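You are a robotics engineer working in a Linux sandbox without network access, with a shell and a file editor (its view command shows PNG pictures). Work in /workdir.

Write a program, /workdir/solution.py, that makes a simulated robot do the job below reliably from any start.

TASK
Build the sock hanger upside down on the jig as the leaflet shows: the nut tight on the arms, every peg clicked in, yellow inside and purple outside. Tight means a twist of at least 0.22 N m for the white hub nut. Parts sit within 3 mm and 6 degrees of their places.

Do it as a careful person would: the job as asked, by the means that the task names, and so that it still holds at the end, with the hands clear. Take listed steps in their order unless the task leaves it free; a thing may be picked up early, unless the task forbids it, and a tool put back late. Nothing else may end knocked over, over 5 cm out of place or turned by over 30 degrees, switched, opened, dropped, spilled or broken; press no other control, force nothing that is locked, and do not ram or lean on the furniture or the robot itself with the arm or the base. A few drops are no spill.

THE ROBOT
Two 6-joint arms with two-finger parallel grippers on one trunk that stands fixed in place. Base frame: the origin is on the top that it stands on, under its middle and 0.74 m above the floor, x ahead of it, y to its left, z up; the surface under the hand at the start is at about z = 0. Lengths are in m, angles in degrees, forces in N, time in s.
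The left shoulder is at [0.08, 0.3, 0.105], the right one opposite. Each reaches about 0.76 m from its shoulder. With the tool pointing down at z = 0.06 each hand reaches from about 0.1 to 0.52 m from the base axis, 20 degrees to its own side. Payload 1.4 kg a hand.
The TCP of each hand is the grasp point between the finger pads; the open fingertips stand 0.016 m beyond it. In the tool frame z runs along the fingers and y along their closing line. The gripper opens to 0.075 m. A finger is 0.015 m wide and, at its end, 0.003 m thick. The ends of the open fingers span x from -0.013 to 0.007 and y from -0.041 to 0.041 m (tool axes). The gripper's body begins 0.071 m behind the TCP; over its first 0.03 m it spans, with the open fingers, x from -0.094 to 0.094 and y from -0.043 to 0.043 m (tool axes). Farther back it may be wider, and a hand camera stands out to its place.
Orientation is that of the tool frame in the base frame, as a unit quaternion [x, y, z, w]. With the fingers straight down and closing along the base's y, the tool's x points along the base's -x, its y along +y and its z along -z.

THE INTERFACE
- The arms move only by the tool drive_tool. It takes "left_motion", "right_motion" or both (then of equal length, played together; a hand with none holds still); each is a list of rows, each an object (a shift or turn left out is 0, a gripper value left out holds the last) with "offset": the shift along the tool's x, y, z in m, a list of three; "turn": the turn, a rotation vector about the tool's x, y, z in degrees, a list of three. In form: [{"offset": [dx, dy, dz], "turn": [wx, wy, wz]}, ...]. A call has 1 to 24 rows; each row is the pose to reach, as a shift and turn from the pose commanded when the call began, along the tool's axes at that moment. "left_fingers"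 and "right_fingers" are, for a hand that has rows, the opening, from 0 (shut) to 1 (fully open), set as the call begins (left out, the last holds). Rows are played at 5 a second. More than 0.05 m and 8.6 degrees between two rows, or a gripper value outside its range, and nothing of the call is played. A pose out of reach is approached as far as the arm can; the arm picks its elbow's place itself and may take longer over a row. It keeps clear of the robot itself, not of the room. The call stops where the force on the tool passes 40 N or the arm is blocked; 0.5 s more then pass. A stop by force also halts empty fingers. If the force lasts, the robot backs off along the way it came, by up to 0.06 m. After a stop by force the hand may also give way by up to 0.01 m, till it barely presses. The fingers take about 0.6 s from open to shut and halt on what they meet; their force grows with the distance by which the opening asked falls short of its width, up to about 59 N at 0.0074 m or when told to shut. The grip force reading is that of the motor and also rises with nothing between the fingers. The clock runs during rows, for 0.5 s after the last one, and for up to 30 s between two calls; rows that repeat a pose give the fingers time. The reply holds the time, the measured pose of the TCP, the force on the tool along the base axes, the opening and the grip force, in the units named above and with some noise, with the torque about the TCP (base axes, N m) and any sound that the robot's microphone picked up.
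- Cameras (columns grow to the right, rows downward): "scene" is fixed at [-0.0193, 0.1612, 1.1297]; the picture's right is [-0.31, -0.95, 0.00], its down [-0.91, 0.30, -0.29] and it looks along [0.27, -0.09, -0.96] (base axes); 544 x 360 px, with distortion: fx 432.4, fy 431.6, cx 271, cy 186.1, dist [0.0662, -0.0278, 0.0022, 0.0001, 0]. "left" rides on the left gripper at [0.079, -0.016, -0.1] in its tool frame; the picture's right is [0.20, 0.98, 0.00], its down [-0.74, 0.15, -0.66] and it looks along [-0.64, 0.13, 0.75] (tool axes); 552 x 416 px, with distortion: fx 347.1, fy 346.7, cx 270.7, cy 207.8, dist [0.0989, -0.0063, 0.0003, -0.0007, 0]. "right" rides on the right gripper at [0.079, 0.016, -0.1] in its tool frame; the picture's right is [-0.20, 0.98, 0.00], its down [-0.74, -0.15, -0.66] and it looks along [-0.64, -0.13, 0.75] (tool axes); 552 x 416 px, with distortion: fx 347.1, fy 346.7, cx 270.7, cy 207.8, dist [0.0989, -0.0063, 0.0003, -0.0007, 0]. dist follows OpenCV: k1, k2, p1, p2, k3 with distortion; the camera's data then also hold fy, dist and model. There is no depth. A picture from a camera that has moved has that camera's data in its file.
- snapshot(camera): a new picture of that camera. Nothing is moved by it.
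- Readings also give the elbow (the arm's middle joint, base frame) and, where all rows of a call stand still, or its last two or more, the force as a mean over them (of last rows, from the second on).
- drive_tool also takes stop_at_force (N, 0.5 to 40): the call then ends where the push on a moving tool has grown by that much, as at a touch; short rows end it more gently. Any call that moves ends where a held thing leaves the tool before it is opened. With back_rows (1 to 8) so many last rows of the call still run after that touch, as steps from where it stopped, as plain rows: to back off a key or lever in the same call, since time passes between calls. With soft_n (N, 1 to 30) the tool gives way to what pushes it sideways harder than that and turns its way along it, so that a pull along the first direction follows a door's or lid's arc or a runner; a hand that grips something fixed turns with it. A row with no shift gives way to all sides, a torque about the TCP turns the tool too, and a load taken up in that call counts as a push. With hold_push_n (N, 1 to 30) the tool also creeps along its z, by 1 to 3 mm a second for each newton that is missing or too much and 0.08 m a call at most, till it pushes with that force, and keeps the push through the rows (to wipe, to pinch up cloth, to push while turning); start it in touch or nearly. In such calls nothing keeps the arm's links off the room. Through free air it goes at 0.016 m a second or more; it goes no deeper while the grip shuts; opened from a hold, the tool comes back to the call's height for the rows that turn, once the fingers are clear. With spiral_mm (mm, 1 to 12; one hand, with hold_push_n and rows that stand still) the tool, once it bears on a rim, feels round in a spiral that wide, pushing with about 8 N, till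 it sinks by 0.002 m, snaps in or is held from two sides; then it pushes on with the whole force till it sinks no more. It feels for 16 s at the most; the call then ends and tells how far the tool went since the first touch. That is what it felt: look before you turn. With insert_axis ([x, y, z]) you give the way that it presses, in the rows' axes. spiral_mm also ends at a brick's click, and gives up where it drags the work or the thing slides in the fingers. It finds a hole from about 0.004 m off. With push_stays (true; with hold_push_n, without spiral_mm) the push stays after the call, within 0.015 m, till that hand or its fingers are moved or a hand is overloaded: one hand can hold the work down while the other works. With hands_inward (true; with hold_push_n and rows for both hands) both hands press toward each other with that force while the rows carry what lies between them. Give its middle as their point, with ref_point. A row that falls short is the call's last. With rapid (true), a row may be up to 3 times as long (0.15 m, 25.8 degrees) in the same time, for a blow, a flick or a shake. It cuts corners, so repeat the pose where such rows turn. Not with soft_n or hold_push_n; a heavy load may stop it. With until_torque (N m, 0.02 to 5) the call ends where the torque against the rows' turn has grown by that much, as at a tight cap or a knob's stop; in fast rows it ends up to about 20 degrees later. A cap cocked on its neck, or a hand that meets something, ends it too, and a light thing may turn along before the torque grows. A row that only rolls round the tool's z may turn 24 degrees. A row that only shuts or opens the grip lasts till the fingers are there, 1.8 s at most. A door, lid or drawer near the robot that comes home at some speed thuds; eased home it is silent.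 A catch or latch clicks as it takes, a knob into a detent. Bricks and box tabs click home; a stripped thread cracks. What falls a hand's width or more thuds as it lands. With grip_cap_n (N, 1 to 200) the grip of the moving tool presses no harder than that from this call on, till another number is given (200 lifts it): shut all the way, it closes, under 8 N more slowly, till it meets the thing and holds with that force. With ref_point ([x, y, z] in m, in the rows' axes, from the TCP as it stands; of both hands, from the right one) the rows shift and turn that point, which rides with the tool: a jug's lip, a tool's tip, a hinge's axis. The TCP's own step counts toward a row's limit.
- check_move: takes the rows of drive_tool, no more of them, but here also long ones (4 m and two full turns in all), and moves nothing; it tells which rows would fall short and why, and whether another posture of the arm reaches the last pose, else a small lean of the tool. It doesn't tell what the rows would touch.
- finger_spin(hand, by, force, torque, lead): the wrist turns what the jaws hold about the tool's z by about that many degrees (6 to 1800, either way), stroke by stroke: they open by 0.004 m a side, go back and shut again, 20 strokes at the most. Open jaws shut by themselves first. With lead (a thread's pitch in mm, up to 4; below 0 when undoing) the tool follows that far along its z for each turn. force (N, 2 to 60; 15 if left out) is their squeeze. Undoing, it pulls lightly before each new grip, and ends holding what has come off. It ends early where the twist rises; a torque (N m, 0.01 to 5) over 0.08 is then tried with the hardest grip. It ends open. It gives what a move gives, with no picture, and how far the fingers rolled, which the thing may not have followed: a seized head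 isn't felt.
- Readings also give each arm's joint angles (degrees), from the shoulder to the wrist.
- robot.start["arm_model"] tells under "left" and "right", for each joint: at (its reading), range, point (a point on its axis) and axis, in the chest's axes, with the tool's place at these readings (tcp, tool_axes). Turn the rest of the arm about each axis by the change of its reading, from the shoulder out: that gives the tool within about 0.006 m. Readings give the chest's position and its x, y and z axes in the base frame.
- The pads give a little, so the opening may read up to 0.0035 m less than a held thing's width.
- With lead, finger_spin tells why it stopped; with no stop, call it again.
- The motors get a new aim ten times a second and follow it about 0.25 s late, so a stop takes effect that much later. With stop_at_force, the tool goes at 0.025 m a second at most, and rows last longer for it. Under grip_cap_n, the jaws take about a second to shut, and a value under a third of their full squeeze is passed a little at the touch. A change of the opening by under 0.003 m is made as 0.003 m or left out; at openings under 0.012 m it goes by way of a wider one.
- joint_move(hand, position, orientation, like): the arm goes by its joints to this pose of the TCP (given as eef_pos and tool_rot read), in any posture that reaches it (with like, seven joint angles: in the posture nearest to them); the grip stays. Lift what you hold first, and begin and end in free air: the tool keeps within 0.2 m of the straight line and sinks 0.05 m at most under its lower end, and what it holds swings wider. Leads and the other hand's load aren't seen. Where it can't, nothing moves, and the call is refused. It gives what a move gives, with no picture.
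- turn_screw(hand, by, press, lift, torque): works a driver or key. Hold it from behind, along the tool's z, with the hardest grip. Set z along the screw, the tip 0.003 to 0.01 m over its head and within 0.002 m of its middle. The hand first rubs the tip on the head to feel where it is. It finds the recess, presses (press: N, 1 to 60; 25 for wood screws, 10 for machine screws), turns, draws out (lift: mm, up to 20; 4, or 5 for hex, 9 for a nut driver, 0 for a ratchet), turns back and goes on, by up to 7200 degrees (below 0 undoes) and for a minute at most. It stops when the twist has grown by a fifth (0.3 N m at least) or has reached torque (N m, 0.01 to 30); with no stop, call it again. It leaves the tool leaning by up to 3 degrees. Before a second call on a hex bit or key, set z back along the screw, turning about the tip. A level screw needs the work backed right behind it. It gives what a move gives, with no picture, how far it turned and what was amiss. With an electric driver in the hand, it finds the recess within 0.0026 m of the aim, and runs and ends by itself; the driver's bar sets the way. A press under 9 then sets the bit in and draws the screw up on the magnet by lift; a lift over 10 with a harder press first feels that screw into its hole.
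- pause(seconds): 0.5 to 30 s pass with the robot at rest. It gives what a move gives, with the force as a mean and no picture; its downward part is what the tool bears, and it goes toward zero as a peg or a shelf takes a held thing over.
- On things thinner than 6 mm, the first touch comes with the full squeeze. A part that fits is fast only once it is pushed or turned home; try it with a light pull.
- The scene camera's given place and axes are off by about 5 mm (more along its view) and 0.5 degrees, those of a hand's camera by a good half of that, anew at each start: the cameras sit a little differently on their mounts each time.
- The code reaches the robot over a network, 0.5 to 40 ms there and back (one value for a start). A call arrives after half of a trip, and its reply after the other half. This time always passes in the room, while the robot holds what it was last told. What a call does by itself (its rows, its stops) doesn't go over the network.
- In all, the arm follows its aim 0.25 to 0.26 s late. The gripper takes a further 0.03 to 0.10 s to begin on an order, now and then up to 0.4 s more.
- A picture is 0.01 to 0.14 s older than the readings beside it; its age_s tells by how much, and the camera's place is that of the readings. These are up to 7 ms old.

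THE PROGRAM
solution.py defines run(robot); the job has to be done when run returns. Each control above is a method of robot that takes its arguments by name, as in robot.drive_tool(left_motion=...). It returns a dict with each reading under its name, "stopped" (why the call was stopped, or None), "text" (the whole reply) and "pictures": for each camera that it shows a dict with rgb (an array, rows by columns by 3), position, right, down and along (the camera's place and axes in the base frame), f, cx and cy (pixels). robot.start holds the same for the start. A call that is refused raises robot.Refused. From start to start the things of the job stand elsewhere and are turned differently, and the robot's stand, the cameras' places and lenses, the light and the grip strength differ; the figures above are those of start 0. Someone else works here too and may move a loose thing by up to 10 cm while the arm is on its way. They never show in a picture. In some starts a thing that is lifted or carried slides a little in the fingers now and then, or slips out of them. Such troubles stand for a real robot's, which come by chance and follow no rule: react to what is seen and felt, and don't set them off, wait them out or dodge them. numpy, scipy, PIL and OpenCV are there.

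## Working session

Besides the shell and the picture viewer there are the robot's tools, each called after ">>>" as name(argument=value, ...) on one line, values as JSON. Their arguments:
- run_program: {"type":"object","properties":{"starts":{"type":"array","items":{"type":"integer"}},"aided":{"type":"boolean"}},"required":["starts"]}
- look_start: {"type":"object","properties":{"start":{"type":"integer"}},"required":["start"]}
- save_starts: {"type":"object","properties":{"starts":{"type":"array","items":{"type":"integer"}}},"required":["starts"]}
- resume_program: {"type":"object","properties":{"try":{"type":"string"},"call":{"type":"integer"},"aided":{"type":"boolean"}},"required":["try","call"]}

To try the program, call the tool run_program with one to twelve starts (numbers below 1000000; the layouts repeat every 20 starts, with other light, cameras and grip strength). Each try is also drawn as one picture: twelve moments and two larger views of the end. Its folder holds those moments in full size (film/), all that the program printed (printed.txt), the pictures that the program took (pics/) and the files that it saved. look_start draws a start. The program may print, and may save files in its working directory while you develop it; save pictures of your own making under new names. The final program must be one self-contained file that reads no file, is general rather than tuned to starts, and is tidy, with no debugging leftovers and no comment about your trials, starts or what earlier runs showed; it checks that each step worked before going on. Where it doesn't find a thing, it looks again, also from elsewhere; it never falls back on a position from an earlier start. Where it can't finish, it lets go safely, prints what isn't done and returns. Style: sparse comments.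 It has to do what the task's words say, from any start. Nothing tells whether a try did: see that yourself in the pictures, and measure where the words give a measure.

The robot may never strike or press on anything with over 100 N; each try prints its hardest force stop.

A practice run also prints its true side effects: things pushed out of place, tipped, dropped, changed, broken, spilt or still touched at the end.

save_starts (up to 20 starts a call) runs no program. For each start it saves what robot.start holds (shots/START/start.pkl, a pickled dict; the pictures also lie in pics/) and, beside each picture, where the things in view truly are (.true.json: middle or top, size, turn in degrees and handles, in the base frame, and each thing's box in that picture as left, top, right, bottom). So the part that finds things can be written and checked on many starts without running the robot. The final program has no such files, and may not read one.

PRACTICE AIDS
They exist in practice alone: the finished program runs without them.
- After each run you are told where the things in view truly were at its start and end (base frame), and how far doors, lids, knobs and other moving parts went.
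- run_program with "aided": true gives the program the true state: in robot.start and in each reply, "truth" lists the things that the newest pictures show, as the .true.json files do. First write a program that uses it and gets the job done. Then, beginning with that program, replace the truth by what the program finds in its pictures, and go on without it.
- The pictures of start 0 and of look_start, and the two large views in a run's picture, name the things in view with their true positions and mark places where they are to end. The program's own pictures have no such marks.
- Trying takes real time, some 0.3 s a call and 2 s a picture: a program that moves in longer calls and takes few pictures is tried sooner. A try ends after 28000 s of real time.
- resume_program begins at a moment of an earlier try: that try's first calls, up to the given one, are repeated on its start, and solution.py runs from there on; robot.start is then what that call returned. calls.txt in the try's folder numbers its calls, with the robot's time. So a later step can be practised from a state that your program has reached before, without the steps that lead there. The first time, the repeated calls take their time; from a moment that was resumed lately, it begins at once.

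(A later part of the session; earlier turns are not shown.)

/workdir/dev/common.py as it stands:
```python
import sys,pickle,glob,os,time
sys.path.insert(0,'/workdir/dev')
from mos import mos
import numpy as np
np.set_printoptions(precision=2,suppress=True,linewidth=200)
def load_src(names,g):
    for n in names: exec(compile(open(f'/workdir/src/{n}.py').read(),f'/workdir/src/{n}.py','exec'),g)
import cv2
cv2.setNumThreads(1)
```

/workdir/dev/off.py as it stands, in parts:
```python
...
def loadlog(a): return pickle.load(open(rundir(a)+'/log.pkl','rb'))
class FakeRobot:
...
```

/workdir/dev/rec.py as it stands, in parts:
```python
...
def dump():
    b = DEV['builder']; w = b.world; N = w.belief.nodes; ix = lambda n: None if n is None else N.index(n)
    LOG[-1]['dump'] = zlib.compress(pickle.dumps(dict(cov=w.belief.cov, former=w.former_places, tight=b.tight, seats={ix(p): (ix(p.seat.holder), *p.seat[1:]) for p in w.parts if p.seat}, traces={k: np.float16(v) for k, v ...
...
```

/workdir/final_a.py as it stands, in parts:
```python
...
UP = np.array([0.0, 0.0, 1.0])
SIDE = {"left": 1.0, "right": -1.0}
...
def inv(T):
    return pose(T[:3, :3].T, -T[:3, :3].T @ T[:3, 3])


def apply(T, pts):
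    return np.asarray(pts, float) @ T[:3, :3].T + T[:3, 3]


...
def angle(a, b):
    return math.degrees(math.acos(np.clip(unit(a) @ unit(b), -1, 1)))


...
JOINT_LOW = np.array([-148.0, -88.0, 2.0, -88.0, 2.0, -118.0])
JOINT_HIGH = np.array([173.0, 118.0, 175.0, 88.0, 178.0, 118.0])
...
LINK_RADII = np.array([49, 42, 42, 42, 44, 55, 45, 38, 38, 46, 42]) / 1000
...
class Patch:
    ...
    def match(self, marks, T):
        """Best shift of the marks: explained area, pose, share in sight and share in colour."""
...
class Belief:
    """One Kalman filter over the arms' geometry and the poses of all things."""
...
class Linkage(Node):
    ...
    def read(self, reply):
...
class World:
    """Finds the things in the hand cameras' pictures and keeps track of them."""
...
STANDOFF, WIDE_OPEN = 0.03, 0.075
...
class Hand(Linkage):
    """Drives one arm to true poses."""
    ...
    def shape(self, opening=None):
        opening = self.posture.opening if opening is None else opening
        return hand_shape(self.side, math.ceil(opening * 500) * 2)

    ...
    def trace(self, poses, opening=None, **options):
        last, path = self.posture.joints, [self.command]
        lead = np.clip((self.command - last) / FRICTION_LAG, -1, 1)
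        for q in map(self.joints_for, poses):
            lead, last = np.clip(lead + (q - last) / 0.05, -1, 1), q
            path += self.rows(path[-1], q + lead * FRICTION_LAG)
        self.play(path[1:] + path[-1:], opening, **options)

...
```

View /workdir/v/a.png

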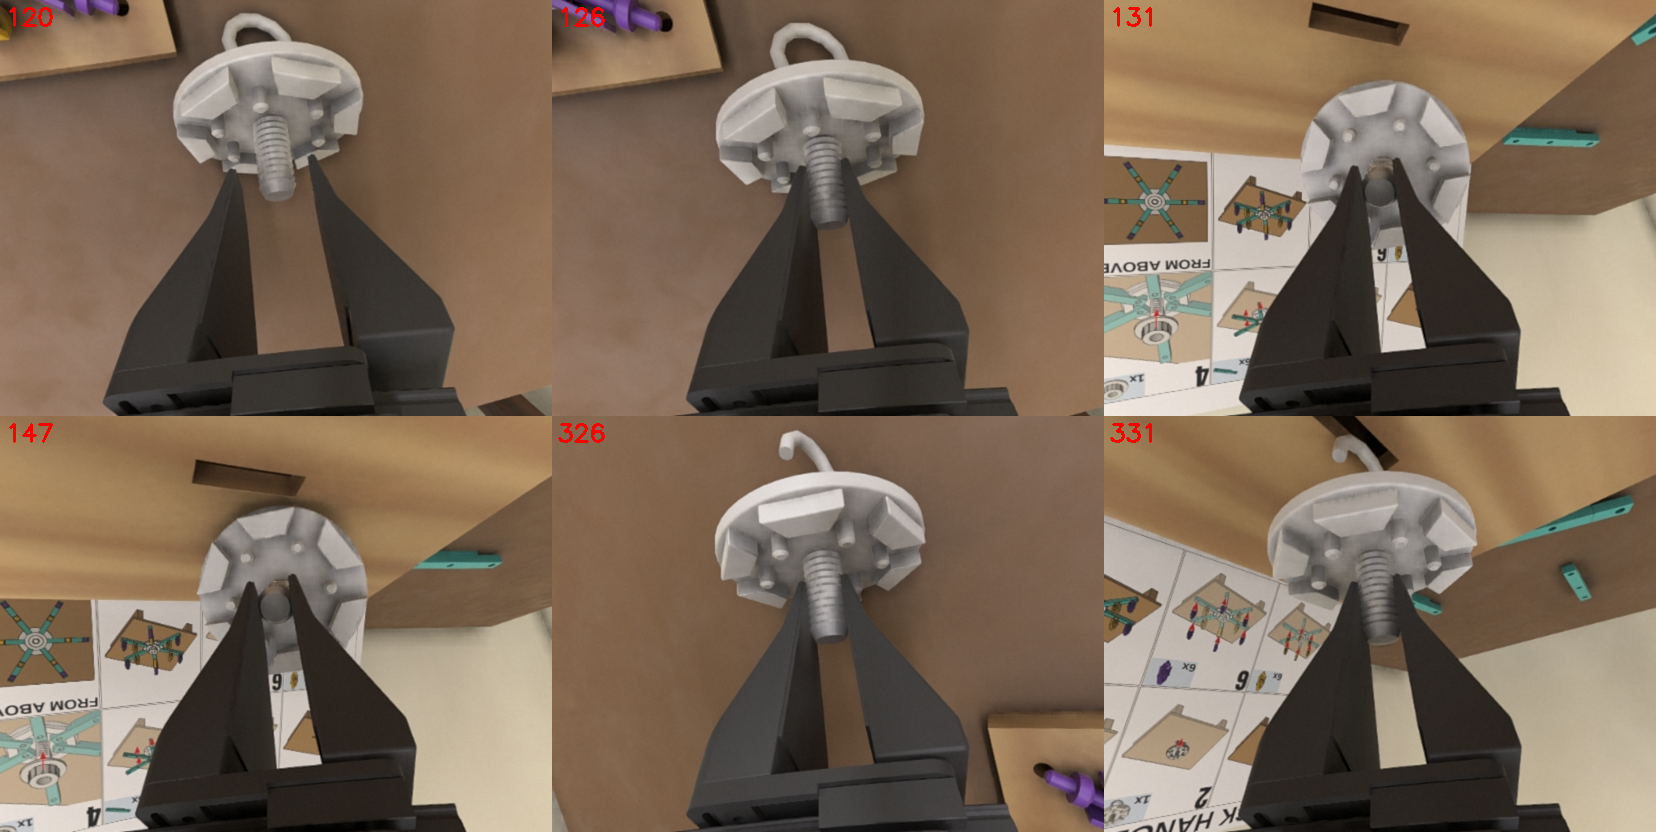

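```bash
cd /workdir; sed -n 140,470p src/world.py
```

```text
        turn = math.degrees(shift / 1000 / self.kind.shape.radius)
        free = 1.0 if self.parent or self.kind is HUB else 0.1
        self.loosen(spread(shift, shift, free * shift, free * turn, free * turn, turn),
                    pose(None, self.centre))

    def forget(self):
        self.parent = self.local = self.seen_in = self.seat = None
        self.clearest = 0.0


class Linkage(Node):
    """An arm's true tool pose: each joint has an offset, a sag, a backlash and a drift."""

    def __init__(self, belief, side):
        super().__init__(belief, 24)
        self.side, self.foot = side, np.array([0.06, 0.3 * SIDE[side], 0.0])
        self.parent, self.camera = Node(belief), Node(belief)
        self.parent.local = spun(flat(0.002, 0, 0, 0), (0, 1, 0), -0.9, self.foot + 0.064 * UP)
        self.camera.parent, self.camera.local = self, CAMERA_MOUNT[side]
        tool, points, axes = chain(side, USUAL_JOINTS)
        self.recentring = -twists(points - tool[:3, 3], axes)[:3] * (0, 0, 0, 1, 0.8, 0.8)
        self.errors = np.zeros((4, 6))
        self.errors[0, 1:3], self.errors[2, 0] = 0.25, 0.09
        self.errors[1] = 0, 0.05, 0, 0.5, 1.27, 0
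        self.parts = [Thing(belief, kind, "black") for kind in (*FINGERS, RAIL)]
        self.posture = self.load = self.other = None
        self.doubt()

    def doubt(self, share=1.0):
        """Give up all, or a share, of the trust in what has been learned about the arm."""
        if share == 1:
            for node in (self, self.parent, self.camera):
                self.belief.reset(node, 0)
        offset, sag = (0.6, 0.5, 0.5, 2, 1.6, 2.7), (0, 0.02, 0.02, 0.12, 0.2, 0.2)
        deviations = share * np.r_[offset, sag, 0.04, [0.02] * 5, DRIFT]
        self.belief.cov[self.slot, self.slot] += np.diag(deviations ** 2)
        self.parent.loosen(share ** 2 * spread(4, 3, 2, 0.2, 0.4, 0), pose(None, self.foot))
        self.camera.loosen(share ** 2 * spread(2.7, 2.7, 4, 0.2, 0.2, 0.2))

    def read(self, reply):
        q = np.delete(reply[f"{self.side}_joint angles"], 2)
        tool, points, axes = chain(self.side, q)
        J = twists(points - tool[:3, 3], axes)[:3] * 1000
        miss = (reply[f"{self.side}_eef_pos"] - tool[:3, 3]) * 1000
        q = q + J.T @ np.linalg.solve(J @ J.T + 4 * np.eye(3), miss)
        slack = self.slack_at(q) if self.posture else np.zeros(6)
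        self.take(Posture(q, slack, reply[f"{self.side}_gripper_width"]))

    def slack_at(self, q):
        return np.clip(self.posture.slack - (q - self.posture.joints) / 0.17, -1, 1)

    def drift_kept(self, q):
        return np.exp(-abs(q - self.posture.joints) / 3)

    def bias_at(self, q):
        causes = np.ones(6), gravity_torques(self.side, q), self.slack_at(q), self.drift_kept(q)
        return (self.errors * causes).sum(0)

    def take(self, posture):
        if self.posture:
            kept = self.drift_kept(posture.joints)
            drift = np.arange(self.slot.stop - 6, self.slot.stop)
            self.errors[3] *= kept
            self.belief.cov[drift] *= kept[:, None]
            self.belief.cov[:, drift] *= kept
            self.belief.cov[drift, drift] += (1 - kept ** 2) * DRIFT ** 2
        self.posture = posture
        self.causes = np.array([np.ones(6), gravity_torques(self.side, posture.joints),
                                posture.slack, np.ones(6)])
        for part, s in zip(self.parts, (0.5, -0.5, 0)):
            part.parent, part.local = self, pose(None, (0, s * posture.opening, 0))
        self.correct(np.zeros(24))

    def correct(self, change):
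        self.errors += change.reshape(4, 6)
        self.bias = (self.errors * self.causes).sum(0)
        tool, *self.joint_axes = chain(self.side, self.posture.joints + self.bias)
        self.local = shifted(tool, self.recentring @ self.errors[0])

    def links(self, q):
        """The tool's pose, and the centres of spheres that cover the arm."""
        tool, (_, shoulder, elbow, nod, wrist, _), axes = chain(self.side, q + self.bias)
        crook = elbow + 0.06 * about(axes[2], -76.2) @ unit(nod - elbow)
        centres = [*np.linspace(shoulder, elbow, 6), *np.linspace(crook, nod, 4),
                   wrist - 0.062 * axes[4]]
        return self.base @ tool, apply(self.base, centres)

    @property
    def base(self):
        return self.parent.pose @ pose(None, self.recentring @ self.errors[0])

    def own_jacobian(self):
        J = np.tile(twists(*self.joint_axes), 4) * self.causes.ravel()
        J[:3, :6] += self.recentring
        return adjoint(self.parent.pose) @ J


def screened(eye, pts, things):
    blocked = np.zeros(len(pts), bool)
    for thing in things:
        back = inv(thing.pose)
        blocked |= thing.kind.shape.blocks(apply(back, eye), apply(back, pts))
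    return blocked


def replayed(views):
    """Each view in turn, with its arm's model set back to the posture it had then."""
    for view in views:
        now = view.hand.posture
        view.hand.take(view.posture)
        yield view
        view.hand.take(now)
        view.shed()


class World:
    """Finds the things in the hand cameras' pictures and keeps track of them."""

    def __init__(self, belief):
        self.belief, self.rng = belief, np.random.default_rng(0)
        self.jig, self.block = Thing(belief, JIG, "slot"), Thing(belief, BLOCK, "slot")
        self.tray, self.leaflet = Thing(belief, TRAY, "pegs"), Thing(belief, LEAFLET, "white")
        self.hub, self.nut = Thing(belief, HUB, "white"), Thing(belief, NUT, "white")
        self.arms = [Thing(belief, ARM, "teal") for _ in range(6)]
        self.pegs = [Thing(belief, PEG, colour) for colour in PEG_HOLES for _ in range(6)]
        self.parts = [self.hub, self.nut, *self.arms, *self.pegs]
        self.things = [self.jig, *self.arms, self.block, self.hub, self.nut, *self.pegs,
                       self.tray, self.leaflet]
        self.former_places = []
        self.traces = {t.colour: np.zeros((2, len(LAYERS), len(SPOTS))) for t in self.things}

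    def present(self):
        return [thing for thing in self.things if thing.known]

    def axes(self):
        """The jig's place, with x across the slot and away from the robot."""
        axes = self.jig.pose @ flat(0, 0, 0, 90)
        return axes @ flat(0, 0, 0, 0 if axes[:2, 0] @ (axes[:2, 3] + (0.3, 0)) > 0 else 180)

    def wall(self):
        """The place of the wall behind the leaflet."""
        axes = self.axes()
        corners = apply(inv(axes) @ self.leaflet.pose, LEAFLET.shape.corners)
        return axes @ flat(corners[:, 0].max(), 0, 0, 0)

    def support(self, pts):
        """Height of the top under each point."""
        height = np.zeros(np.shape(pts)[:-1])
        for stand in (self.jig, self.block, self.tray):
            top = stand.kind.shape.high
            if stand.known:
                over = (abs(apply(inv(stand.pose), pts)) < top)[..., :2].all(-1)
                height = np.maximum(height, top[2] * over)
        return height[()]

    def on_table(self, spots):
        """Whether spots lie on the stretch of table that the robot and the things mark out."""
        back = inv(self.axes())
        marks = apply(back, [0 * UP, *self.former_places, *(t.centre for t in self.present())])
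        x, y, _ = apply(back, spots).T
        return (x > marks[0, 0] + 0.02) & (abs(y - y.clip(*np.sort(marks[:, 1])[[0, -1]])) < 0.02)

    def sunk(self, part):
        """How far a part has to be lifted to come free of what it stands in."""
        upright = part.kind in (HUB, PEG) and part.pose[2, 2] > 0.9
        if part.parent is self.hub:
            return 0.009 if part.kind is ARM else 0.014
        return -part.kind.shape.low[2] if upright else 0.0

    def off_hole(self, spot):
        holes = apply(self.tray.pose, np.divide(TRAY_HOLES, 1000))
        return np.linalg.norm((holes - spot)[:, :2], axis=1).min()

    def free_holes(self):
        pegs = [apply(inv(self.tray.pose), peg.centre) for peg in self.pegs if peg.known]
        return [hole for hole in TRAY_HOLES
                if np.linalg.norm(1000 * np.array(pegs) - hole - 15 * UP, axis=1).min() > 35]

    def hidden(self, view, skip, pts):
        others = [other for other in view.hand.parts + self.present() if other is not skip]
        return screened(view.camera[:3, 3], pts, others)

    def edges(self, view, thing, T):
        """The thing's edge samples that the view would show if it were at T."""
        shape, eye = thing.kind.shape, apply(inv(T), view.camera[:3, 3])
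        index, contour, lands = shape.outline(eye)
        points, tangents = shape.points[index], shape.tangents[index]
        uv, ahead = view.project(apply(T, [points, points + tangents]))
        length = np.linalg.norm(ahead - uv, axis=1) * (points[:, 2] > thing.kind.fitted_above)
        use = np.flatnonzero(shape.rank[index] < length / (3 if thing.edge_colour else 5))
        use = use[~shape.blocks(eye, points[use])]
        total = max(len(use), 1)
        use = use[view.lookup(view.inside, uv[use])]
        use = use[~self.hidden(view, thing, apply(T, points[use]))]
        return Edges(points[use], tangents[use], lands[use], contour[use], shape.rim[index[use]],
                     len(use) / total)

    def refine(self, view, thing, prior, cov, start, reach):
        for width in ([reach, 3] if reach > 5 else [reach]):
            edges = self.edges(view, thing, start)
            if len(edges.points) < 20:
                return None, edges.share
            fit = view.fit(edges, thing.edge_colour, prior, cov, start, width)
            start = fit.pose
        return fit, edges.share

    def patch(self, view, thing, centre, reach, mask=None):
        mask = view.colours[thing.colour] if mask is None else mask
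        return Patch(view, mask, centre, thing.kind.marks.radius, reach,
                     functools.partial(self.hidden, view, thing))

    def track(self, view, thing, least_share=0.25):
        """Update a thing from a view: True if it is there, False if not, None if unclear."""
        T, kind = thing.pose, thing.kind
        probes = kind.shape.probes[::7]
        uv = view.project(apply(T, probes))
        shown = view.lookup(view.inside, uv)
        far = np.linalg.norm(thing.centre - view.camera[:3, 3]) > 0.3 + 5 * kind.shape.radius
        if far or shown.mean() < 0.6 * least_share:
            return None
        H, cov = self.belief.relative(thing, view.hand.camera)
        moves = [view.project(apply(nudged(T, d), probes[shown])) - uv[shown]
                 for d in np.linalg.cholesky(cov).T]
        doubt = min(2.5 * math.sqrt(np.square(moves).sum((0, 2)).mean()) + 1.5, 60)
        start, reach = T, doubt
        if kind is TRAY and doubt > 6 or (
                kind is PEG and doubt > 0.018 * view.pixels_per_metre(thing.centre)
                and isinstance(thing.parent, Thing)):
            return None
        if doubt > 9 and kind not in (*FINGERS, LEAFLET):
            patch = self.patch(view, thing, apply(T, kind.marks.centre), doubt)
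            _, moved, share, cover = patch.match(kind.marks, T)
            if share > 0.6 and cover > 0.6:
                start, reach = moved, 6 + doubt / 5
            elif doubt > 18:
                return False if share > 0.8 and thing.edge_colour else None
        fit, share = self.refine(view, thing, T, cov, start, reach)
        if fit is None or share < least_share:
            return None
        surprise = fit.step @ np.linalg.solve(cov, fit.step)
        note("fit", view, thing, fit, share, doubt, surprise)  # DEV
        if fit.score < kind.score * (0.75 + 0.25 * ramp(doubt, 3, 10)):
            return False if share > 0.7 else None
        if surprise > 30:
            thing.unsettle(1.0)
            view.hand.doubt(0.03)
            return None
        self.belief.update(H, cov, fit.step, fit.cov)
        thing.seen_in, thing.share = view, share
        return True

    def holes_show(self, view, arm, T):
        """From -1 to 1: whether the picture is dark where an arm at T has its peg holes."""
        pts = apply(T, np.divide([(x + aside, 0, ARM_HEIGHT) for aside in (0, -6, 6)
                                  for x in PEG_HOLES.values()], 1000))
        uv = view.project(pts)
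        shown = view.lookup(view.inside & ~view.gripper, uv) & ~self.hidden(view, arm, pts)
        hole, *beside = view.lookup(view.image[..., 1], uv).reshape(3, -1)
        dark = ramp(hole / np.minimum(*beside), 0.95, 0.85)
        return np.mean((2 * dark - 1) * shown.reshape(3, -1).all(0))

    def identify(self, view, thing):
        """Switch to a look-alike pose of the thing where that explains more of the view."""
        cov = self.belief.relative(thing, view.hand.camera)[1]
        twins, merits = [np.eye(4), *thing.kind.twins], []
        stands = [s for s in (self.jig, self.block) if s.known and thing.kind is HUB
                  and thing.pose[2, 2] > 0.9 and gap(s.pose, thing.pose)[0] < 0.1]
        for twin in twins:
            T, A = thing.pose @ twin, adjoint(inv(twin))
            fit, _ = self.refine(view, thing, T, A @ cov @ A.T, T, 4)
            bonus = 0.05 * T[2, 2]
            if fit and thing.kind is ARM and T[2, 2] > 0.9:
                bonus += 0.4 * self.holes_show(view, thing, fit.pose)
            merit = fit.count * (fit.score - 0.45 + bonus) if fit else 0.0
            merits.append(merit + sum(50 * abs(s.pose[:3, 0] @ T[:3, 0]) for s in stands))
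        merits[0] += 0.5
        thing.relabel(twins[np.argmax(merits)])

    def observe(self, view):
        for thing in self.present() * 2:
            if thing.known and thing.seen_in is not view and self.track(view, thing):
                clear = thing.share ** 2 * view.pixels_per_metre(thing.centre)
                needed = 0.7 if thing.kind is ARM and thing.pose[2, 2] < 0.9 else 1.1
                if thing.kind.twins and not thing.parent and clear > needed * thing.clearest:
                    thing.clearest = max(clear, thing.clearest)
                    self.identify(view, thing)
                if thing.loose and self._doubled(thing):
                    note("doubled", thing)  # DEV
                    thing.forget()

    def _doubled(self, thing):
        """Whether a thing has been mistaken for another of its kind."""
        others = [t for t in self.present() if t.kind is thing.kind and t is not thing]
        return any(t.kind.shape.distance(apply(inv(t.pose), [thing.centre]))[0] < 0.0005
                   for t in others)

    def cover(self, view, thing):
        """Share of a thing's expected silhouette that has its colour, if that can be seen."""
        uv = np.argwhere(view.silhouette([thing], 0))[::7, ::-1]
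        if len(uv) < 25 or np.linalg.norm(thing.centre - view.camera[:3, 3]) > 0.4:
            return None
        depth = apply(inv(view.camera), thing.centre)[2] + 0.5 * thing.kind.shape.radius
        rays = np.column_stack([(uv - view.middle) / view.focal, np.ones(len(uv))])
        pts, floor = apply(view.camera, rays * depth), self.support(thing.centre) + 0.003
        pts = np.where(pts[:, 2:] < floor, view.ground(uv, floor), pts)
        shown = view.lookup(view.inside, uv) & ~self.hidden(view, thing, pts)
        shown &= view.lookup(view.colours["black"], uv) < 0.5
        framed = view.lookup(view.inside, view.project(apply(thing.pose, thing.kind.shape.probes)))
        if depth < 0.05 or shown.mean() < 0.6 or framed.mean() < 0.5:
            return None
        return view.lookup(view.colours[thing.colour], uv[shown]).mean()

    def check_slip(self, view, part):
        """Start afresh on a held part's pose where another one explains the view better."""
        T, tool = part.pose, view.hand.pose
        earlier, part.held_in = part.held_in, view
        if earlier and view.repeats(earlier, part):
            return
        note("changed", bool(earlier))  # DEV
        cov, A = self.belief.relative(part, view.hand.camera)[1], adjoint(inv(T) @ tool)
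        stay, _ = self.refine(view, part, T, cov, T, 7)
        if stay is None or self.obscured(view.hand, tool) > 0.3:
            part.held_in = earlier
            return
        best = stay._replace(score=stay.score + 0.09)
        for slip, reach in itertools.product(SLIPS, (7, 20)):
            start = tool @ slip @ part.local
            fit, _ = self.refine(view, part, start, cov + A @ SLIP @ A.T, start, reach)
            if fit and fit.score > best.score and fit.count > 0.6 * stay.count:
                best = fit
            if reach > 7 and best.score > 1.1 * part.kind.score:
```

```bash
cd /workdir && sed -n 470,740p src/world.py; sed -n 50,80p dev/off.py
```

```text
            if reach > 7 and best.score > 1.1 * part.kind.score:
                break
        moved = (np.array(gap(best.pose, stay.pose)) > (0.001, 1.5)).any()
        if moved and best.score > 0.85 * part.kind.score:
            note("slip", stay.score, best.score, gap(best.pose, T))  # DEV
            part.local = inv(tool) @ best.pose
            part.loosen(SLIP / 4, tool)

    def touch(self, part, holder, rise):
        """A held part was felt to be higher than thought: it lies nearer to the camera."""
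        eye = apply(inv(part.pose), part.parent.camera.pose[:3, 3])
        doubt = np.r_[0.005 * unit(eye), 0, 0, 0]
        part.loosen(np.outer(doubt, doubt) + spread(0, 0, 0, 1, 1, 0))
        H, cov = self.belief.relative(part, holder)
        gain = cov[2] / (cov[2, 2] + 0.0002 ** 2)
        self.belief.update(H, cov, gain * rise, cov - np.outer(gain, cov[2]))
        note("touch", rise)  # DEV

    def obscured(self, hand, tool):
        """Share of a hand's load that other things would hide from its camera."""
        pts = apply(tool @ hand.load.local, hand.load.kind.shape.probes[::3])
        eye = (tool @ hand.camera.local)[:3, 3]
        others = [thing for thing in self.present() if thing is not hand.load]
        return np.average(screened(eye, pts, others), weights=np.square(pts - eye).sum(1) ** -2)

    def update(self, view):
        """Take in a new view: measure what is known, drop what has gone, find what is missing."""
        for part in self.parts:
            if part.parent is view.hand:
                self.check_slip(view, part)
        self.observe(view)
        for part in self.parts:
            if part.known and part.seen_in is not view and part.loose:
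                cover = self.cover(view, part)
                if cover is not None and cover < 0.25:
                    note("gone", part, cover)  # DEV
                    self.lose(part)
        self.discover(view, [*self.parts, self.block])
        if self.hub.loose and self.sunk(self.hub) and not self.block.known:
            self.locate_block([view])
        view.shed()

    def discover(self, view, things):
        """Try the missing ones of these things on the blobs that nothing known explains."""
        for colour in dict.fromkeys(thing.colour for thing in things if not thing.known):
            alike = [t for t in self.present() if t.edge_colour == colour]
            coloured = view.colours[colour] * view.inside
            mask = coloured * ~view.silhouette(alike, 3)
            if colour == "white" and self.jig.known and self.leaflet.known:
                mask *= apply(inv(self.wall()), view.ground(np.indices(view.size).T, 0))[..., 0] < 0
            solid = cv2.morphologyEx(np.uint8(mask > 0.5), cv2.MORPH_OPEN, np.ones((3, 3)))
            count, labels = cv2.connectedComponents(cv2.dilate(solid, np.ones((5, 5))))
            areas = np.bincount(labels[solid > 0], minlength=count)
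            hints = np.zeros(mask.shape)
            for label in [k for k in np.argsort(-areas)[:12] if areas[k] > 30]:
                blob = (labels == label) * mask
                missing = {t.kind: t for t in things if t.colour == colour and not t.known}
                guesses = [(*match, thing) for thing in missing.values()
                           for match in self._guess(view, thing, blob, coloured - mask)]
                if missing and not self._explain(view, guesses, blob.sum()):
                    hints[labels == label] = view.on_wood(labels == label) if guesses else -1
            spots = self.spots().reshape(-1, 3)
            uv = view.project(spots)
            shown = view.lookup(view.inside & ~view.gripper, uv)
            shown[shown] = ~self.hidden(view, None, spots[shown])
            weight = shown * (0.06 / np.square(spots - view.camera[:3, 3]).sum(1)).clip(0, 1)
            self.traces[colour] += np.reshape([weight * view.lookup(hints, uv), weight],
                                              self.traces[colour].shape)

    def spots(self):
        return SPOTS + UP * (self.support(SPOTS) + LAYERS[:, None])[..., None]

    def lose(self, part):
        if part.known:
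            part.last_place = part.centre
            part.forget()
            near = np.linalg.norm((SPOTS - part.last_place)[:, :2], axis=1) < 0.3
            self.traces[part.colour][..., near] = 0

    def likely_spot(self, part):
        """Where to look for a part: at unexplained colour, else where nobody has looked yet."""
        origin = self.jig.centre if part.last_place is None else part.last_place
        reach = 0.35 if part.last_place is None else 0.1
        prior = 0.12 / (1 + np.square((SPOTS - origin)[:, :2] / reach).sum(1))
        layers = 2 if part is self.hub else 1
        hits, looks = self.traces[part.colour][:, :layers]
        chance, spots = (hits + prior) / (looks + 0.4), self.spots()[:layers]
        chance[1:] -= 0.3 + 10 * self.support(SPOTS)
        for thing in self.present():
            if thing.colour == part.colour and thing in self.parts:
                chance *= thing.kind.shape.distance(apply(inv(thing.pose), spots[0])) > 0.02
        chance *= ramp(STAND.distance(spots[0]), 0.005, 0.03) * ramp(SPOTS[:, 0], -0.1, 0.1)
        chance *= np.hypot(SPOTS[:, 0] - 0.06, abs(SPOTS[:, 1]) - 0.3) < 0.78
        chance *= abs(apply(inv(self.axes()), SPOTS)[:, 0] + 0.05) < 0.41
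        if self.leaflet.known:
            x, y, _ = apply(inv(self.leaflet.pose), SPOTS).T
            chance *= (x < -0.01) | (abs(y) > 0.23)
        spot = spots.reshape(-1, 3)[chance.argmax()]
        near = np.exp(-np.square((spots - spot) / 0.06).sum(2))
        looks += near * (0.5 + 0.5 * looks)
        return spot

    def _explain(self, view, guesses, area):
        guesses = [g for g in guesses if g[0] > 0.25 * area and g[2] > 0.75 and g[3] > 0.7]
        guesses.sort(key=lambda guess: -guess[0])
        best = None
        for gain, T, _, _, thing in guesses[:6 + len(guesses) // 10]:
            thing.lay(T, 5, 5)
            cov = self.belief.relative(thing, view.hand.camera)[1]
            fit, _ = self.refine(view, thing, T, cov, T, 8 if thing.edge_colour else 20)
            thing.forget()
            merit = fit.score / thing.kind.score + gain / area if fit else 0
            if fit and (best is None or merit > best[0]):
                best = merit, thing, T, fit.pose
        if best is None:
            return False
        _, thing, T, fitted = best
        centre, goal = (apply(U, thing.kind.marks.centre) for U in (T, fitted))
        axis = 2 if math.hypot(*T[:2, 2]) > 0.5 else 0
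        T = spun(T, UP, heading(fitted[:3, axis]) - heading(T[:3, axis]), centre)
        if thing.kind is HUB:
            T = T @ flat(0, 0, 0, heading(T[:3, :3].T @ fitted[:3, 0]))
        thing.lay(shifted(T, view.ground(view.project(goal), centre[2]) - centre), 2, 2)
        self.identify(view, thing)
        thing.lay(thing.pose, 30, 6)
        least_share = 0.3 if thing is self.jig else 0.55
        if not self._unlikely(view, thing) and self.track(view, thing, least_share):
            note("found", view, thing)  # DEV
            return True
        thing.forget()
        return False

    def _unlikely(self, view, thing):
        if thing.kind is PEG and self.sunk(thing) and self.off_hole(thing.centre) > 0.005:
            return True
        reach = 0.04 if thing.kind is ARM else 0.008
        return any(other is not thing and other.kind is thing.kind and other.seen_in is not view
                   and np.linalg.norm(other.centre - thing.centre) < reach
                   for other in self.present())

    def _guess(self, view, thing, blob, claimed):
        uv, area = np.argwhere(blob > 0.5).mean(0)[::-1], blob.sum()
        kind, floor = thing.kind, 0.0
        if thing in self.parts:
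            floor = next(top for top in (JIG_TOP / 1000, TRAY_TOP / 1000, 0.0)
                         if not top or self.support(view.ground(uv, top + 0.01)) == top)
        patches = {}
        for rest in kind.rests:
            standing = kind in (HUB, PEG) and rest[2, 2] > 0.9
            holder = max(floor, BLOCK_TOP / 1000) if kind is HUB else TRAY_TOP / 1000
            rest = shifted(rest, UP * (holder if standing else floor))
            height = round(apply(rest, kind.marks.centre)[2], 3)
            spot = view.ground(uv, height)
            size = area / (kind.marks.radius * view.pixels_per_metre(spot)) ** 2
            if not (0.02 < size < 4 and np.linalg.norm(spot - view.hand.foot) < 0.85):
                continue
            if standing and kind is PEG and self.off_hole(spot) > 0.012:
                continue
            if height not in patches:
                reach = 0.45 * kind.marks.radius * view.pixels_per_metre(spot)
                patches[height] = self.patch(view, thing, spot, reach, blob + claimed / 2)
            round_one = kind is NUT and abs(rest[2, 2]) > 0.9
            step = 360 if round_one else 15 if thing.colour == "white" else 6
            for yaw in range(0, kind.period, step):
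                yield patches[height].match(kind.marks, flat(*spot[:2], 0, yaw) @ rest)

    def locate_tray(self, views):
        """Search for the tray's pattern of pegs, and tell the colour in each hole."""
        cell = 0.005
        grid = np.moveaxis(np.mgrid[-0.1:0.8:cell, -0.8:0.8:cell, 0.045:0.061:0.015], 0, -1)
        yellow = purple = looks = 0.0
        for view in replayed(views):
            uv = view.project(grid)
            weight = view.lookup(view.inside & ~view.gripper, uv)
            weight = weight / np.square(grid - view.camera[:3, 3]).sum(-1)
            yellow += (view.lookup(view.colours["yellow"], uv) * weight).sum(-1)
            purple += (view.lookup(view.colours["purple"], uv) * weight).sum(-1)
            looks += weight.sum(-1)
        shade = cv2.GaussianBlur((yellow - purple) / (looks + 10), (0, 0), 1)
        best = (0.15, None, None)
        for yaw in range(0, 180, 2):
            holes = np.round(apply(flat(0, 0, 0, yaw), TRAY_HOLES)[:, :2] / 1000 / cell).astype(int)
            score = np.mean([np.roll(abs(shade), -hole, (0, 1)) for hole in holes], axis=0)
            at = np.unravel_index(score.argmax(), score.shape)
            if score[at] > best[0]:
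                best = score[at], flat(*grid[at][0, :2], 0, yaw), (holes + at) % shade.shape
        note("tray", best[0])  # DEV
        if best[1] is not None:
            self.tray.lay(best[1], 5, 2)
            for peg, k in zip(self.pegs, np.argsort(-shade[tuple(best[2].T)])):
                self.stand_in_tray(peg, k)

    def stand_in_tray(self, peg, k):
        hole = self.tray.pose @ pose(None, np.divide(TRAY_HOLES[k], 1000))
        peg.put(hole, spread(0.3, 0.3, 0.1, 0.7, 0.7, 3), parent=self.tray)

    def locate_leaflet(self, views):
        """Search behind the jig for the sheet, which is cooler in tone than all around it."""
        def border(x0, x1, y0, y1, out):
            loop = oblong(x0 - out, x1 + out, y0 - out, y1 + out, 0)
            return np.concatenate(np.linspace(loop, np.roll(loop, -1, 0), 7)[1:-1])

        pairs = [np.concatenate([border(*LEAFLET_SHEET, out), border(*LEAFLET_SQUARE, -out)])
                 for out in (-6, 9)]
        axes = self.axes()
        poses = np.array([axes @ flat(x, y, 0, yaw) for x in np.arange(0.13, 0.31, 0.008)
                          for y in np.arange(-0.24, 0.245, 0.01) for yaw in range(-15, 16, 3)])
        pts = apply_each(poses, apply(LEAFLET_FACE, pairs)[:, None] / 1000)
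        score = np.zeros(len(poses))
        for view in replayed(views):
            if view.lookup(view.inside, view.project(pts[0, ::50])).mean() > 0.2:
                usable = view.inside & ~view.gripper & ~view.silhouette([self.jig], 2)
                for some in np.array_split(np.arange(len(poses)), 20):
                    uv = view.project(pts[:, some])
                    paper, beside = view.lookup(view.warmth, uv)
                    contrast = np.clip(beside - paper, -0.15, 0.15) * (paper < 0.1)
                    score[some] += (contrast * view.lookup(usable, uv).all(0)).sum(1)
        note("leaflet", score.max(), np.percentile(score, 99))  # DEV
        if score.max() > 2:
            self.leaflet.lay(poses[score.argmax()], 5, 1.5)

    def locate_block(self, views):
        """Search for the block under a standing hub, which hides its slot."""
        best = (BLOCK.score, None)
        for view in replayed(views):
            if not self.track(view, self.hub, 0.7):
                continue
            for yaw, (x, y) in itertools.product((0, 60, 120), [(0, 0)] + [
                    (x, y) for x in np.linspace(-0.045, 0.045, 7) for y in (-0.037, 0.037)]):
                T = flat(*self.hub.pose[:2, 3], 0, heading(self.hub.pose[:3, 0]) + yaw)
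                T = T @ flat(x, y, 0, 0)
                fit, share = self.refine(view, self.block, T, spread(6, 6, 0.5, 0.2, 0.2, 4), T, 12)
                if fit and share > 0.3 and fit.score > best[0]:
                    best = fit.score, flat(*fit.pose[:2, 3], 0, heading(fit.pose[:3, 0]))
        if best[1] is not None:
            self.block.lay(best[1], 2, 2)
            self.hub.clearest = 0.0

    def digest(self, views, wanted):
        """Calibrate the arms afresh from a set of views, and map the table."""
        for hand in {view.hand for view in views}:
            hand.doubt()
        for thing in self.present():
            if thing in wanted:
                thing.forget()
                self.traces[thing.colour] *= 0
            elif not thing.parent:
                thing.lay(thing.pose, 4, 1.5)
        for view in replayed(views):
            if view.posture.opening > 0.03:
                for finger in view.hand.parts[:2]:
                    self.track(view, finger)
            self.observe(view)
            self.discover(view, wanted)

    def survey(self, views):
        self.digest(views, [*self.arms, self.jig, self.block])
        self.locate_tray(views)
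        if self.jig.known:
            self.locate_leaflet(views)
        self.digest(views, [*self.arms, self.hub, self.nut])
        if self.hub.known and self.hub.pose[2, 2] > 0.9 and not self.block.known:
            self.locate_block(views)
        self.digest(views, [])
        w.belief.cov*=1e-4
        if 'hands' in st:
            for g,(er,pl,cl) in zip(H,st['hands']): g.errors=er.copy(); g.parent.local=pl; g.camera.local=cl; g.correct(np.zeros(24))
        h.parent.local=st['tool']@inv(h.local); h.camera.local=inv(st['tool'])@st['cam']
        for i,T in st['things'].items(): w.things[i].put(T,spread(.5,.5,.5,.5,.5,.5))
        if h.posture.opening>.005 and r[side+'_grip_force']>3: h.load=min((p for p in w.parts if p.known),key=lambda p:np.linalg.norm(p.centre-h.pose[:3,3])); h.load.hand_to(h)
    return w,h,View(unpack(e['r']['pictures'][side]),h)
def synth(st):
    """world of a layout from the truth and the offline survey"""
    D=pickle.load(open(f'/workdir/worlds/{st}.pkl','rb')); r=pickle.load(open(f'/workdir/shots/{st}/start.pkl','rb'))
    w=World(Belief()); H=[Hand(FakeRobot(r),w,s) for s in SIDE]; H[0].other,H[1].other=H[1],H[0]; B=table_frame(st)
    for k,T in D['things'].items(): w.things[k].put(T,spread(.5,.5,.5,.5,.5,.5))
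    w.block.lay(B@flat(.17,.07,0,-90),1,1)
    tr=json.load(open(f'/workdir/shots/{st}/pics/000_scene.true.json'))['things']+D['truth']; A={}
    for t in tr:
        if t['name']=='hanger arm': A.setdefault((t['yaw'],round(t['centre'][0]*4),round(t['centre'][1]*4)),t)
        if 'nut' in t['name']: w.nut.lay(flat(*t['centre'][:2],0,0),1,1)
    for t in A.values():
        m=[a for a in w.arms if not a.known]
        if m and all(np.linalg.norm(a.centre-t['centre'])>.03 and abs(wrap(heading(a.pose[:3,0])-t['yaw']))>1.5 for a in w.arms if a.known): m[0].lay(flat(*t['centre'][:2],0,t['yaw'])@ARM.rests[0],1,1)
    t=[t for t in tr if t['name']=='hanger hub'][0]
    if not w.hub.known or st==13:
        R=HUB.rests[0 if t['centre'][2]<.035 else 2]; w.hub.lay(flat(*t['centre'][:2],0,t['yaw'])@R,1,1)
    return w,H
def topmap(w,s=700,extra=()):
    im=np.full((int(1.0*s),int(1.3*s),3),255,np.uint8); px=lambda p:np.int32(np.stack([(.75-p[...,1])*s,(.92-p[...,0])*s],-1))
    for y in (-.3,.3):
        for r in (.042,.4,.5,.6,.7): cv2.circle(im,px(np.array([.06,y])).tolist(),int(r*s),(200,200,200),1)
    for sh,T in [(t.kind.shape,t.pose) for t in w.present()]+list(extra):
        for so in sh.solids: cv2.polylines(im,[cv2.convexHull(px(apply(T,so.reshape(-1,3))))],True,(0,0,0),1)
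    return im
```

```bash
cd /workdir/dev && cat > g6.py <<'E'
from off import *
def own(h,q):
    tool,links=h.links(q-h.bias); sh=h.shape(WIDE_OPEN)
    d=np.linalg.norm(apply(inv(tool),links[:6,None])-sh.probes,axis=2).min(1)-LINK_RADII[:6]
    return d*1000
rows=[]
for a in '033:86 033:84 033:77 033:78 033:81 033:89 029:60 029:62 029:65 029:66 029:67 029:69'.split():
    L=loadlog(a); w=World(Belief()); H={s:Hand(FakeRobot(L[0]['r']),w,s) for s in SIDE}
    for k,e in enumerate(L):
        if 'cmd' in e:
            s='left' if 'left_motion' in e['kw'] else 'right'; r=e['r']
            bad=[r[x] for x in r if 'reach' in x]
            d=own(H[s],e['cmd']); lim=np.minimum(e['cmd']-JOINT_LOW,JOINT_HIGH-e['cmd']).min()
            if d[:4].min()<16 or bad or lim<0: print(a,k,s[0],d.round(),'lim',round(lim),'F',r[s+'_ft_force'][2],e['cmd'].round(),own(H[s],e['q'])[:4].min().round(),str(bad)[-35:])
    del L
E
python3 g6.py | head -60; sed -n '/^\[1106\]/,/^\[1120\]/p' ../runs/033_start86/trace.txt | cut -c1-200
```

```text
033:86 1111 l [  2.  20.  56. 103. 151. 187.] lim 37 F 19.4 [ 20. -22. 138.  49.  94.   5.] 61.0 []
033:86 1112 l [-14.   6.  43.  91. 139. 180.] lim 35 F 20.7 [ 20. -21. 139.  53.  94.   5.] 60.0 short by 0.005 m and 1.0 degrees)"]
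033:86 1114 l [ 36.  47.  73. 114. 158. 189.] lim 40 F 13.6 [ 21. -27. 131.  48.  96.   6.] 36.0 short by 0.021 m and 5.0 degrees)"]
033:86 1117 l [ 15.  17.  31.  68. 112. 150.] lim 25 F -2.2 [ 20. -23. 129.  63.  95.   6.] -17.0 []
033:86 1119 l [ 15.  17.  31.  68. 112. 150.] lim 25 F -0.8 [ 20. -23. 129.  63.  95.   6.] 14.0 []
033:84 177 r [ 15.  43.  74. 104. 130. 156.] lim 22 F 0.4 [  1. -23. 141.  66.  61.  45.] 15.0 []
033:78 765 r [ 15.  28.  55.  98. 144. 183.] lim 36 F 2.5 [  3. -24. 133.  52.  90.   1.] 16.0 []
033:78 768 r [ 15.  30.  62. 107. 153. 187.] lim 39 F -0.1 [  3. -23. 135.  49.  91.   1.] 15.0 []
033:78 770 r [ 15.  35.  74. 121. 168. 192.] lim 37 F 1.2 [  3. -21. 138.  44.  90.   1.] 15.0 []
033:78 771 r [ 15.  36.  74. 120. 168. 192.] lim 38 F -0.2 [  3. -21. 137.  44.  91.   1.] 16.0 []
033:78 772 r [ 15.  36.  74. 120. 168. 192.] lim 38 F 0.4 [  3. -21. 137.  44.  91.   1.] 16.0 []
033:78 773 r [ 15.  36.  74. 120. 168. 192.] lim 38 F -0.5 [  3. -21. 137.  44.  91.   1.] 16.0 []
029:60 858 l [ 15.  50.  93. 139. 167. 193.] lim 33 F 9.5 [ 62. -36. 142.  43. 111.  23.] 48.0 []
029:60 859 l [  2.  36.  80. 129. 163. 190.] lim 31 F 14.9 [ 62. -35. 144.  46. 109.  23.] 47.0 []
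029:60 860 l [-10.  23.  68. 117. 159. 187.] lim 30 F 15.7 [ 62. -34. 145.  50. 108.  23.] 46.0 []
029:65 175 l [  9.  20.  28.  54.  94. 130.] lim 16 F 0.8 [-45.  -8. 137.  72.  85.  23.] 10.0 []
029:65 178 l [  9.  20.  29.  59. 101. 139.] lim 18 F -0.8 [-45.  -7. 140.  70.  86.  23.] 9.0 []
029:65 180 l [  8.  21.  33.  70. 115. 153.] lim 23 F 0.3 [-44.  -6. 143.  65.  85.  24.] 8.0 []
029:65 181 l [  9.  21.  33.  70. 114. 152.] lim 23 F -0.3 [-44.  -6. 143.  65.  85.  24.] 8.0 []
029:65 182 l [  9.  21.  33.  70. 114. 152.] lim 23 F -0.3 [-44.  -6. 143.  65.  85.  24.] 8.0 []
029:65 183 l [  9.  21.  33.  70. 114. 152.] lim 23 F -0.3 [-44.  -6. 143.  65.  85.  24.] 8.0 []
029:65 184 l [  5.  20.  30.  62. 104. 142.] lim 19 F -0.9 [-44.  -8. 141.  69.  85.  24.] 6.0 []
029:65 188 l [ 15.  59.  94. 120. 152. 181.] lim 27 F 0.6 [136. -19. 148.  58. 110. -75.] 15.0 []
029:65 196 l [ 11.  51.  86. 123. 150. 177.] lim 24 F -0.1 [140. -20. 144.  64. 109. -71.] 11.0 []
029:65 198 l [ 11.  51.  86. 123. 150. 177.] lim 24 F -0.8 [140. -20. 144.  64. 109. -71.] 11.0 []
029:65 306 l [  8.  40.  72. 101. 137. 169.] lim 22 F 2.2 [-37. -17. 140.  66.  99. -54.] 8.0 []
029:65 309 l [  6.  46.  74. 106. 144. 176.] lim 25 F 0.0 [-38. -16. 142.  63.  99. -55.] 6.0 []
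029:65 311 l [  9.  52.  80. 116. 152. 180.] lim 29 F 0.2 [-39. -15. 146.  58.  99. -56.] 8.0 []
029:65 312 l [  9.  52.  79. 116. 152. 180.] lim 30 F -0.7 [-38. -15. 145.  58.  99. -55.] 9.0 []
029:65 313 l [  9.  52.  79. 116. 152. 180.] lim 30 F 0.6 [-38. -15. 145.  58.  99. -55.] 9.0 []
029:65 314 l [  9.  52.  79. 116. 152. 180.] lim 30 F -0.2 [-38. -15. 145.  58.  99. -55.] 9.0 []
029:65 315 l [  6.  48.  76. 110. 148. 177.] lim 27 F -1.5 [-38. -17. 143.  61.  99. -55.] 7.0 []
029:65 799 r [ 33.  15.  23.  48.  88. 125.] lim 17 F -0.3 [ 17.  -2. 129.  71.  84.  13.] 15.0 []
029:65 800 r [ 33.  15.  23.  48.  88. 124.] lim 17 F -0.7 [ 17.  -2. 129.  71.  84.  12.] 14.0 []
029:65 801 r [ 33.  15.  23.  48.  88. 124.] lim 17 F 0.6 [ 17.  -2. 129.  71.  84.  12.] 15.0 []
029:65 802 r [ 33.  15.  23.  48.  88. 124.] lim 17 F -0.2 [ 17.  -2. 129.  71.  84.  12.] 15.0 []
029:65 943 r [ 21.  13.  30.  61. 103. 141.] lim 17 F -1.2 [  4. -25. 135.  71.  95.  24.] 13.0 []
029:65 945 r [  6.  12.  30.  69. 114. 153.] lim 22 F 1.2 [  3. -24. 139.  66.  95.  23.] 7.0 []
029:65 946 r [  7.  12.  31.  69. 114. 153.] lim 22 F 0.4 [  4. -24. 139.  66.  95.  23.] 7.0 []
029:65 947 r [  7.  12.  31.  69. 114. 153.] lim 22 F 0.6 [  4. -24. 139.  66.  95.  23.] 7.0 []
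029:65 948 r [  7.  12.  31.  69. 114. 153.] lim 22 F 1.5 [  4. -24. 139.  66.  95.  23.] 8.0 []
029:65 949 r [ 24.  13.  28.  58.  99. 136.] lim 16 F -0.7 [  4. -25. 134.  72.  94.  23.] 13.0 []
029:66 1232 l [  4.  20.  55. 101. 149. 186.] lim 38 F 17.4 [ 19. -21. 137.  50.  93.   4.] 62.0 []
029:69 1267 l [ 16.  33.  69. 115. 162. 190.] lim 39 F 14.3 [ 19. -23. 136.  46.  92.   2.] 61.0 []
[1106]    l 1797 tcp [325.93 215.23 129.66] lag [-4.55  1.83 -8.7 ] F [-0.5, 1.4, 3.8] M [-0.02, 0.05, 0.02] w 0.0111 51.8  
[1107]   look jig 94 s35 r4 x10|arm 77 s28 r3 x2|arm 71 s72 r10 x4|arm 84 s76 r3 x0|arm 78 s49 r2 x3|nut 58 s32 r3 x0|yel 46 s51 r3 x2|pur 43 s33 r3 x1|pur* 54 s59 r5 x2 +6pegs
[1107] down [0. 0. 0.] [ 1.1  -0.13  6.58]
[1108]    l 1798 tcp [325.23 215.74 127.58] lag [-23.65   7.54 -29.56] F [-1.2, -0.5, 10.3] M [0.05, 0.07, 0.0] w 0.0111 51.5  
[1109]    l 1799 tcp [324.   216.62 123.56] lag [-42.21  12.82 -41.71] F [-1.3, -0.4, 9.5] M [0.0, -0.12, 0.01] w 0.0111 52  
[1110]    l 1800 tcp [323.11 216.91 122.16] lag [-62.    20.09 -54.09] F [1.6, -0.2, 16.1] M [-0.08, -0.11, 0.02] w 0.0111 51.9  
[1111]    l 1802 tcp [321.65 217.99 118.63] lag [-82.42  25.17 -61.82] F [1.3, -0.5, 19.4] M [-0.06, -0.28, -0.02] w 0.0111 51.8  
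[1112]    l 1803 tcp [321.16 217.49 114.29] lag [-104.3    32.37  -66.13] F [0.8, -1.3, 20.7] M [-0.06, -0.21, 0.06] w 0.0111 51.5 left hand out of reach, approached as far as the arm can {'left hand 
[1112] click 24 1
[1113]    l 1804 tcp [291.43 228.15  83.98] lag [ 30.48 -10.69  30.  ] F [2.19, 0.11, 14.7] M [-0.22, -0.16, -0.01] w 0.021 0  
[1114]    l 1805 tcp [291.43 228.15  83.98] lag [-14.4    1.47  27.83] F [2.7, -0.9, 13.6] M [-0.23, -0.19, 0.06] w 0.021 0 left hand out of reach, approached as far as the arm can {'left hand out of 
[1115]    l 1806 tcp [225.3  249.52  64.93] lag [ 60.03 -20.81  33.07] F [1.0, -0.3, 1.5] M [0.03, -0.02, 0.08] w 0.021 0.1  
[1116]   look jig 83 s27 r4 x3 +0pegs
[1116] MARK
[1117]    l 1808 tcp [163.65 269.55  79.53] lag [ 62.45 -20.77  14.27] F [-1.8, 2.6, -2.2] M [-0.05, 0.01, -0.04] w 0.021 0.1  
[1119]    l 1809 tcp [223.8  249.55  93.79] lag [ 1.65 -0.07  1.17] F [-0.11, 0.96, -0.41] M [-0.01, 0.01, -0.01] w 0.0042 0  
[1120]    l 1813 tcp [402.96 250.94 213.04] lag [ 1.27  0.38 -0.53] F [-1.3, -0.3, -1.8] M [0.04, -0.02, -0.01] w 0.0042 0.1  
```

```bash
cd /workdir/dev && cat > g7.py <<'E'
from off import *
import re
rows=[]
for d in sorted(glob.glob('/workdir/runs/02[789]_start*')+glob.glob('/workdir/runs/03[03]_start*')):
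    if not os.path.exists(d+'/log.pkl'): continue
    L=pickle.load(open(d+'/log.pkl','rb')); T=open(d+'/trace.txt').read().split('\n')
    for i,l in enumerate(T):
        m=re.match(r'\[(\d+)\] click (\S+) (\d)',l)
        if not m: continue
        k=int(m[1]); j=max(x for x in range(k) if 'state' in L[x]); st=L[j]['state']
        P=min((v for n,v in st['things'].items() if 10<=n<22),key=lambda v:np.linalg.norm(v[:3,3]-st['tool'][:3,3]))
        g=inv(P)@st['tool']; ray=angle(st['cam'][:3,3]-P[:3,3],P[:3,2])
        s=L[j]['kw']['camera']; p=[np.array(L[x]['r'][s+'_eef_pos'])*1000 for x in range(j-1,k+1) if x!=j]
        down=[x for x in T[:i] if ' down ' in x][-1].split('] [')[-1]
        rows.append((d[14:],k,float(m[2]),int(m[3]),round(ray),round(g[2,0],2),round(angle(st['tool'][:3,2],-UP)),(np.array(p)[1:,2]-p[0][2]).round(0),np.linalg.norm((np.array(p)[1:]-p[0])[:,:2],axis=1).round(0),down))
    del L
pickle.dump(rows,open('/tmp/clicks.pkl','wb'))
print(np.histogram([r[4] for r in rows],range(0,100,10))[0])
for r in rows:
    if r[4]<28 or not r[3]: print(*r)
E
python3 g7.py
```

```text
[  1   4   0  62 157  85  17   4   1]
027_start36 708 28.5 0 53 -0.46 29 [ -1.  -2.  -3.  -6. -11. -12.   0.] [1. 1. 2. 4. 4. 5. 0.] 3.3  2.16 8.2 ]
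028_start43 681 28.5 0 65 -0.64 40 [ -1.  -3.  -4. -11. -12. -14.  -0.] [1. 2. 4. 5. 6. 7. 0.] 1.67 0.53 7.42]
028_start43 917 28.5 0 53 -0.47 29 [ -1.  -2.  -3.  -6. -11. -12.  -0.] [1. 1. 2. 4. 4. 5. 1.] -0.03  1.5   7.66]
028_start48 700 28.5 0 60 -0.6 38 [ -1.  -2.  -4. -10. -12. -12.  -0.] [1. 1. 3. 5. 5. 5. 2.] 1.59 1.1  7.81]
028_start50 624 28.5 0 60 -0.57 36 [ -2.  -3.  -4.  -6. -12. -14.  -0.] [1. 1. 2. 3. 5. 5. 1.] -0.61  0.1   8.47]
028_start50 647 37.5 0 60 -0.58 37 [ -2.  -3.  -5.  -8. -14. -15. -16. -17.  -0.] [1. 2. 4. 4. 4. 6. 6. 7. 0.] -2.32  0.14  8.53]
028_start50 694 33.0 0 61 -0.59 38 [ -2.  -3.  -5.  -6. -11. -15. -16.  -1.] [2. 3. 4. 4. 5. 5. 7. 1.] -1.55  2.19  8.44]
028_start54 709 28.5 0 54 -0.46 27 [ -2.  -3.  -3.  -6.  -8. -12.  -0.] [2. 2. 2. 3. 3. 4. 0.] -0.45 -0.17  8.43]
028_start54 852 28.5 0 54 -0.46 28 [ -2.  -2.  -4.  -6. -10. -13.   0.] [1. 1. 1. 3. 4. 4. 1.]  0.12 -0.63  7.02]
029_start60 758 15.0 1 8 0.49 30 [ -3.  -4. -10.  -6.] [2. 2. 3. 0.]  0.49 -0.15  5.  ]
029_start60 939 19.5 1 12 0.73 48 [ -4.  -5.  -8. -14.  -6.] [1. 1. 2. 3. 0.] -0.53 -0.13  5.52]
029_start65 818 15.0 1 16 0.33 20 [-2. -4. -9. -6.] [1. 2. 2. 1.] 0.01 0.58 5.37]
030_start101 1928 19.5 1 19 0.83 57 [ -3.  -6.  -9. -14.  -6.] [1. 1. 0. 2. 0.] -0.03  0.    5.65]
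030_start103 1012 28.5 0 48 -0.35 21 [ -1.  -2.  -2.  -5.  -8. -10.  -0.] [1. 0. 1. 2. 3. 4. 0.]  0.45 -1.18  8.57]
033_start78 946 19.5 1 15 0.34 20 [ -3.  -4.  -6. -11.  -6.] [1. 1. 2. 3. 0.] -0.09 -0.19  5.35]
```

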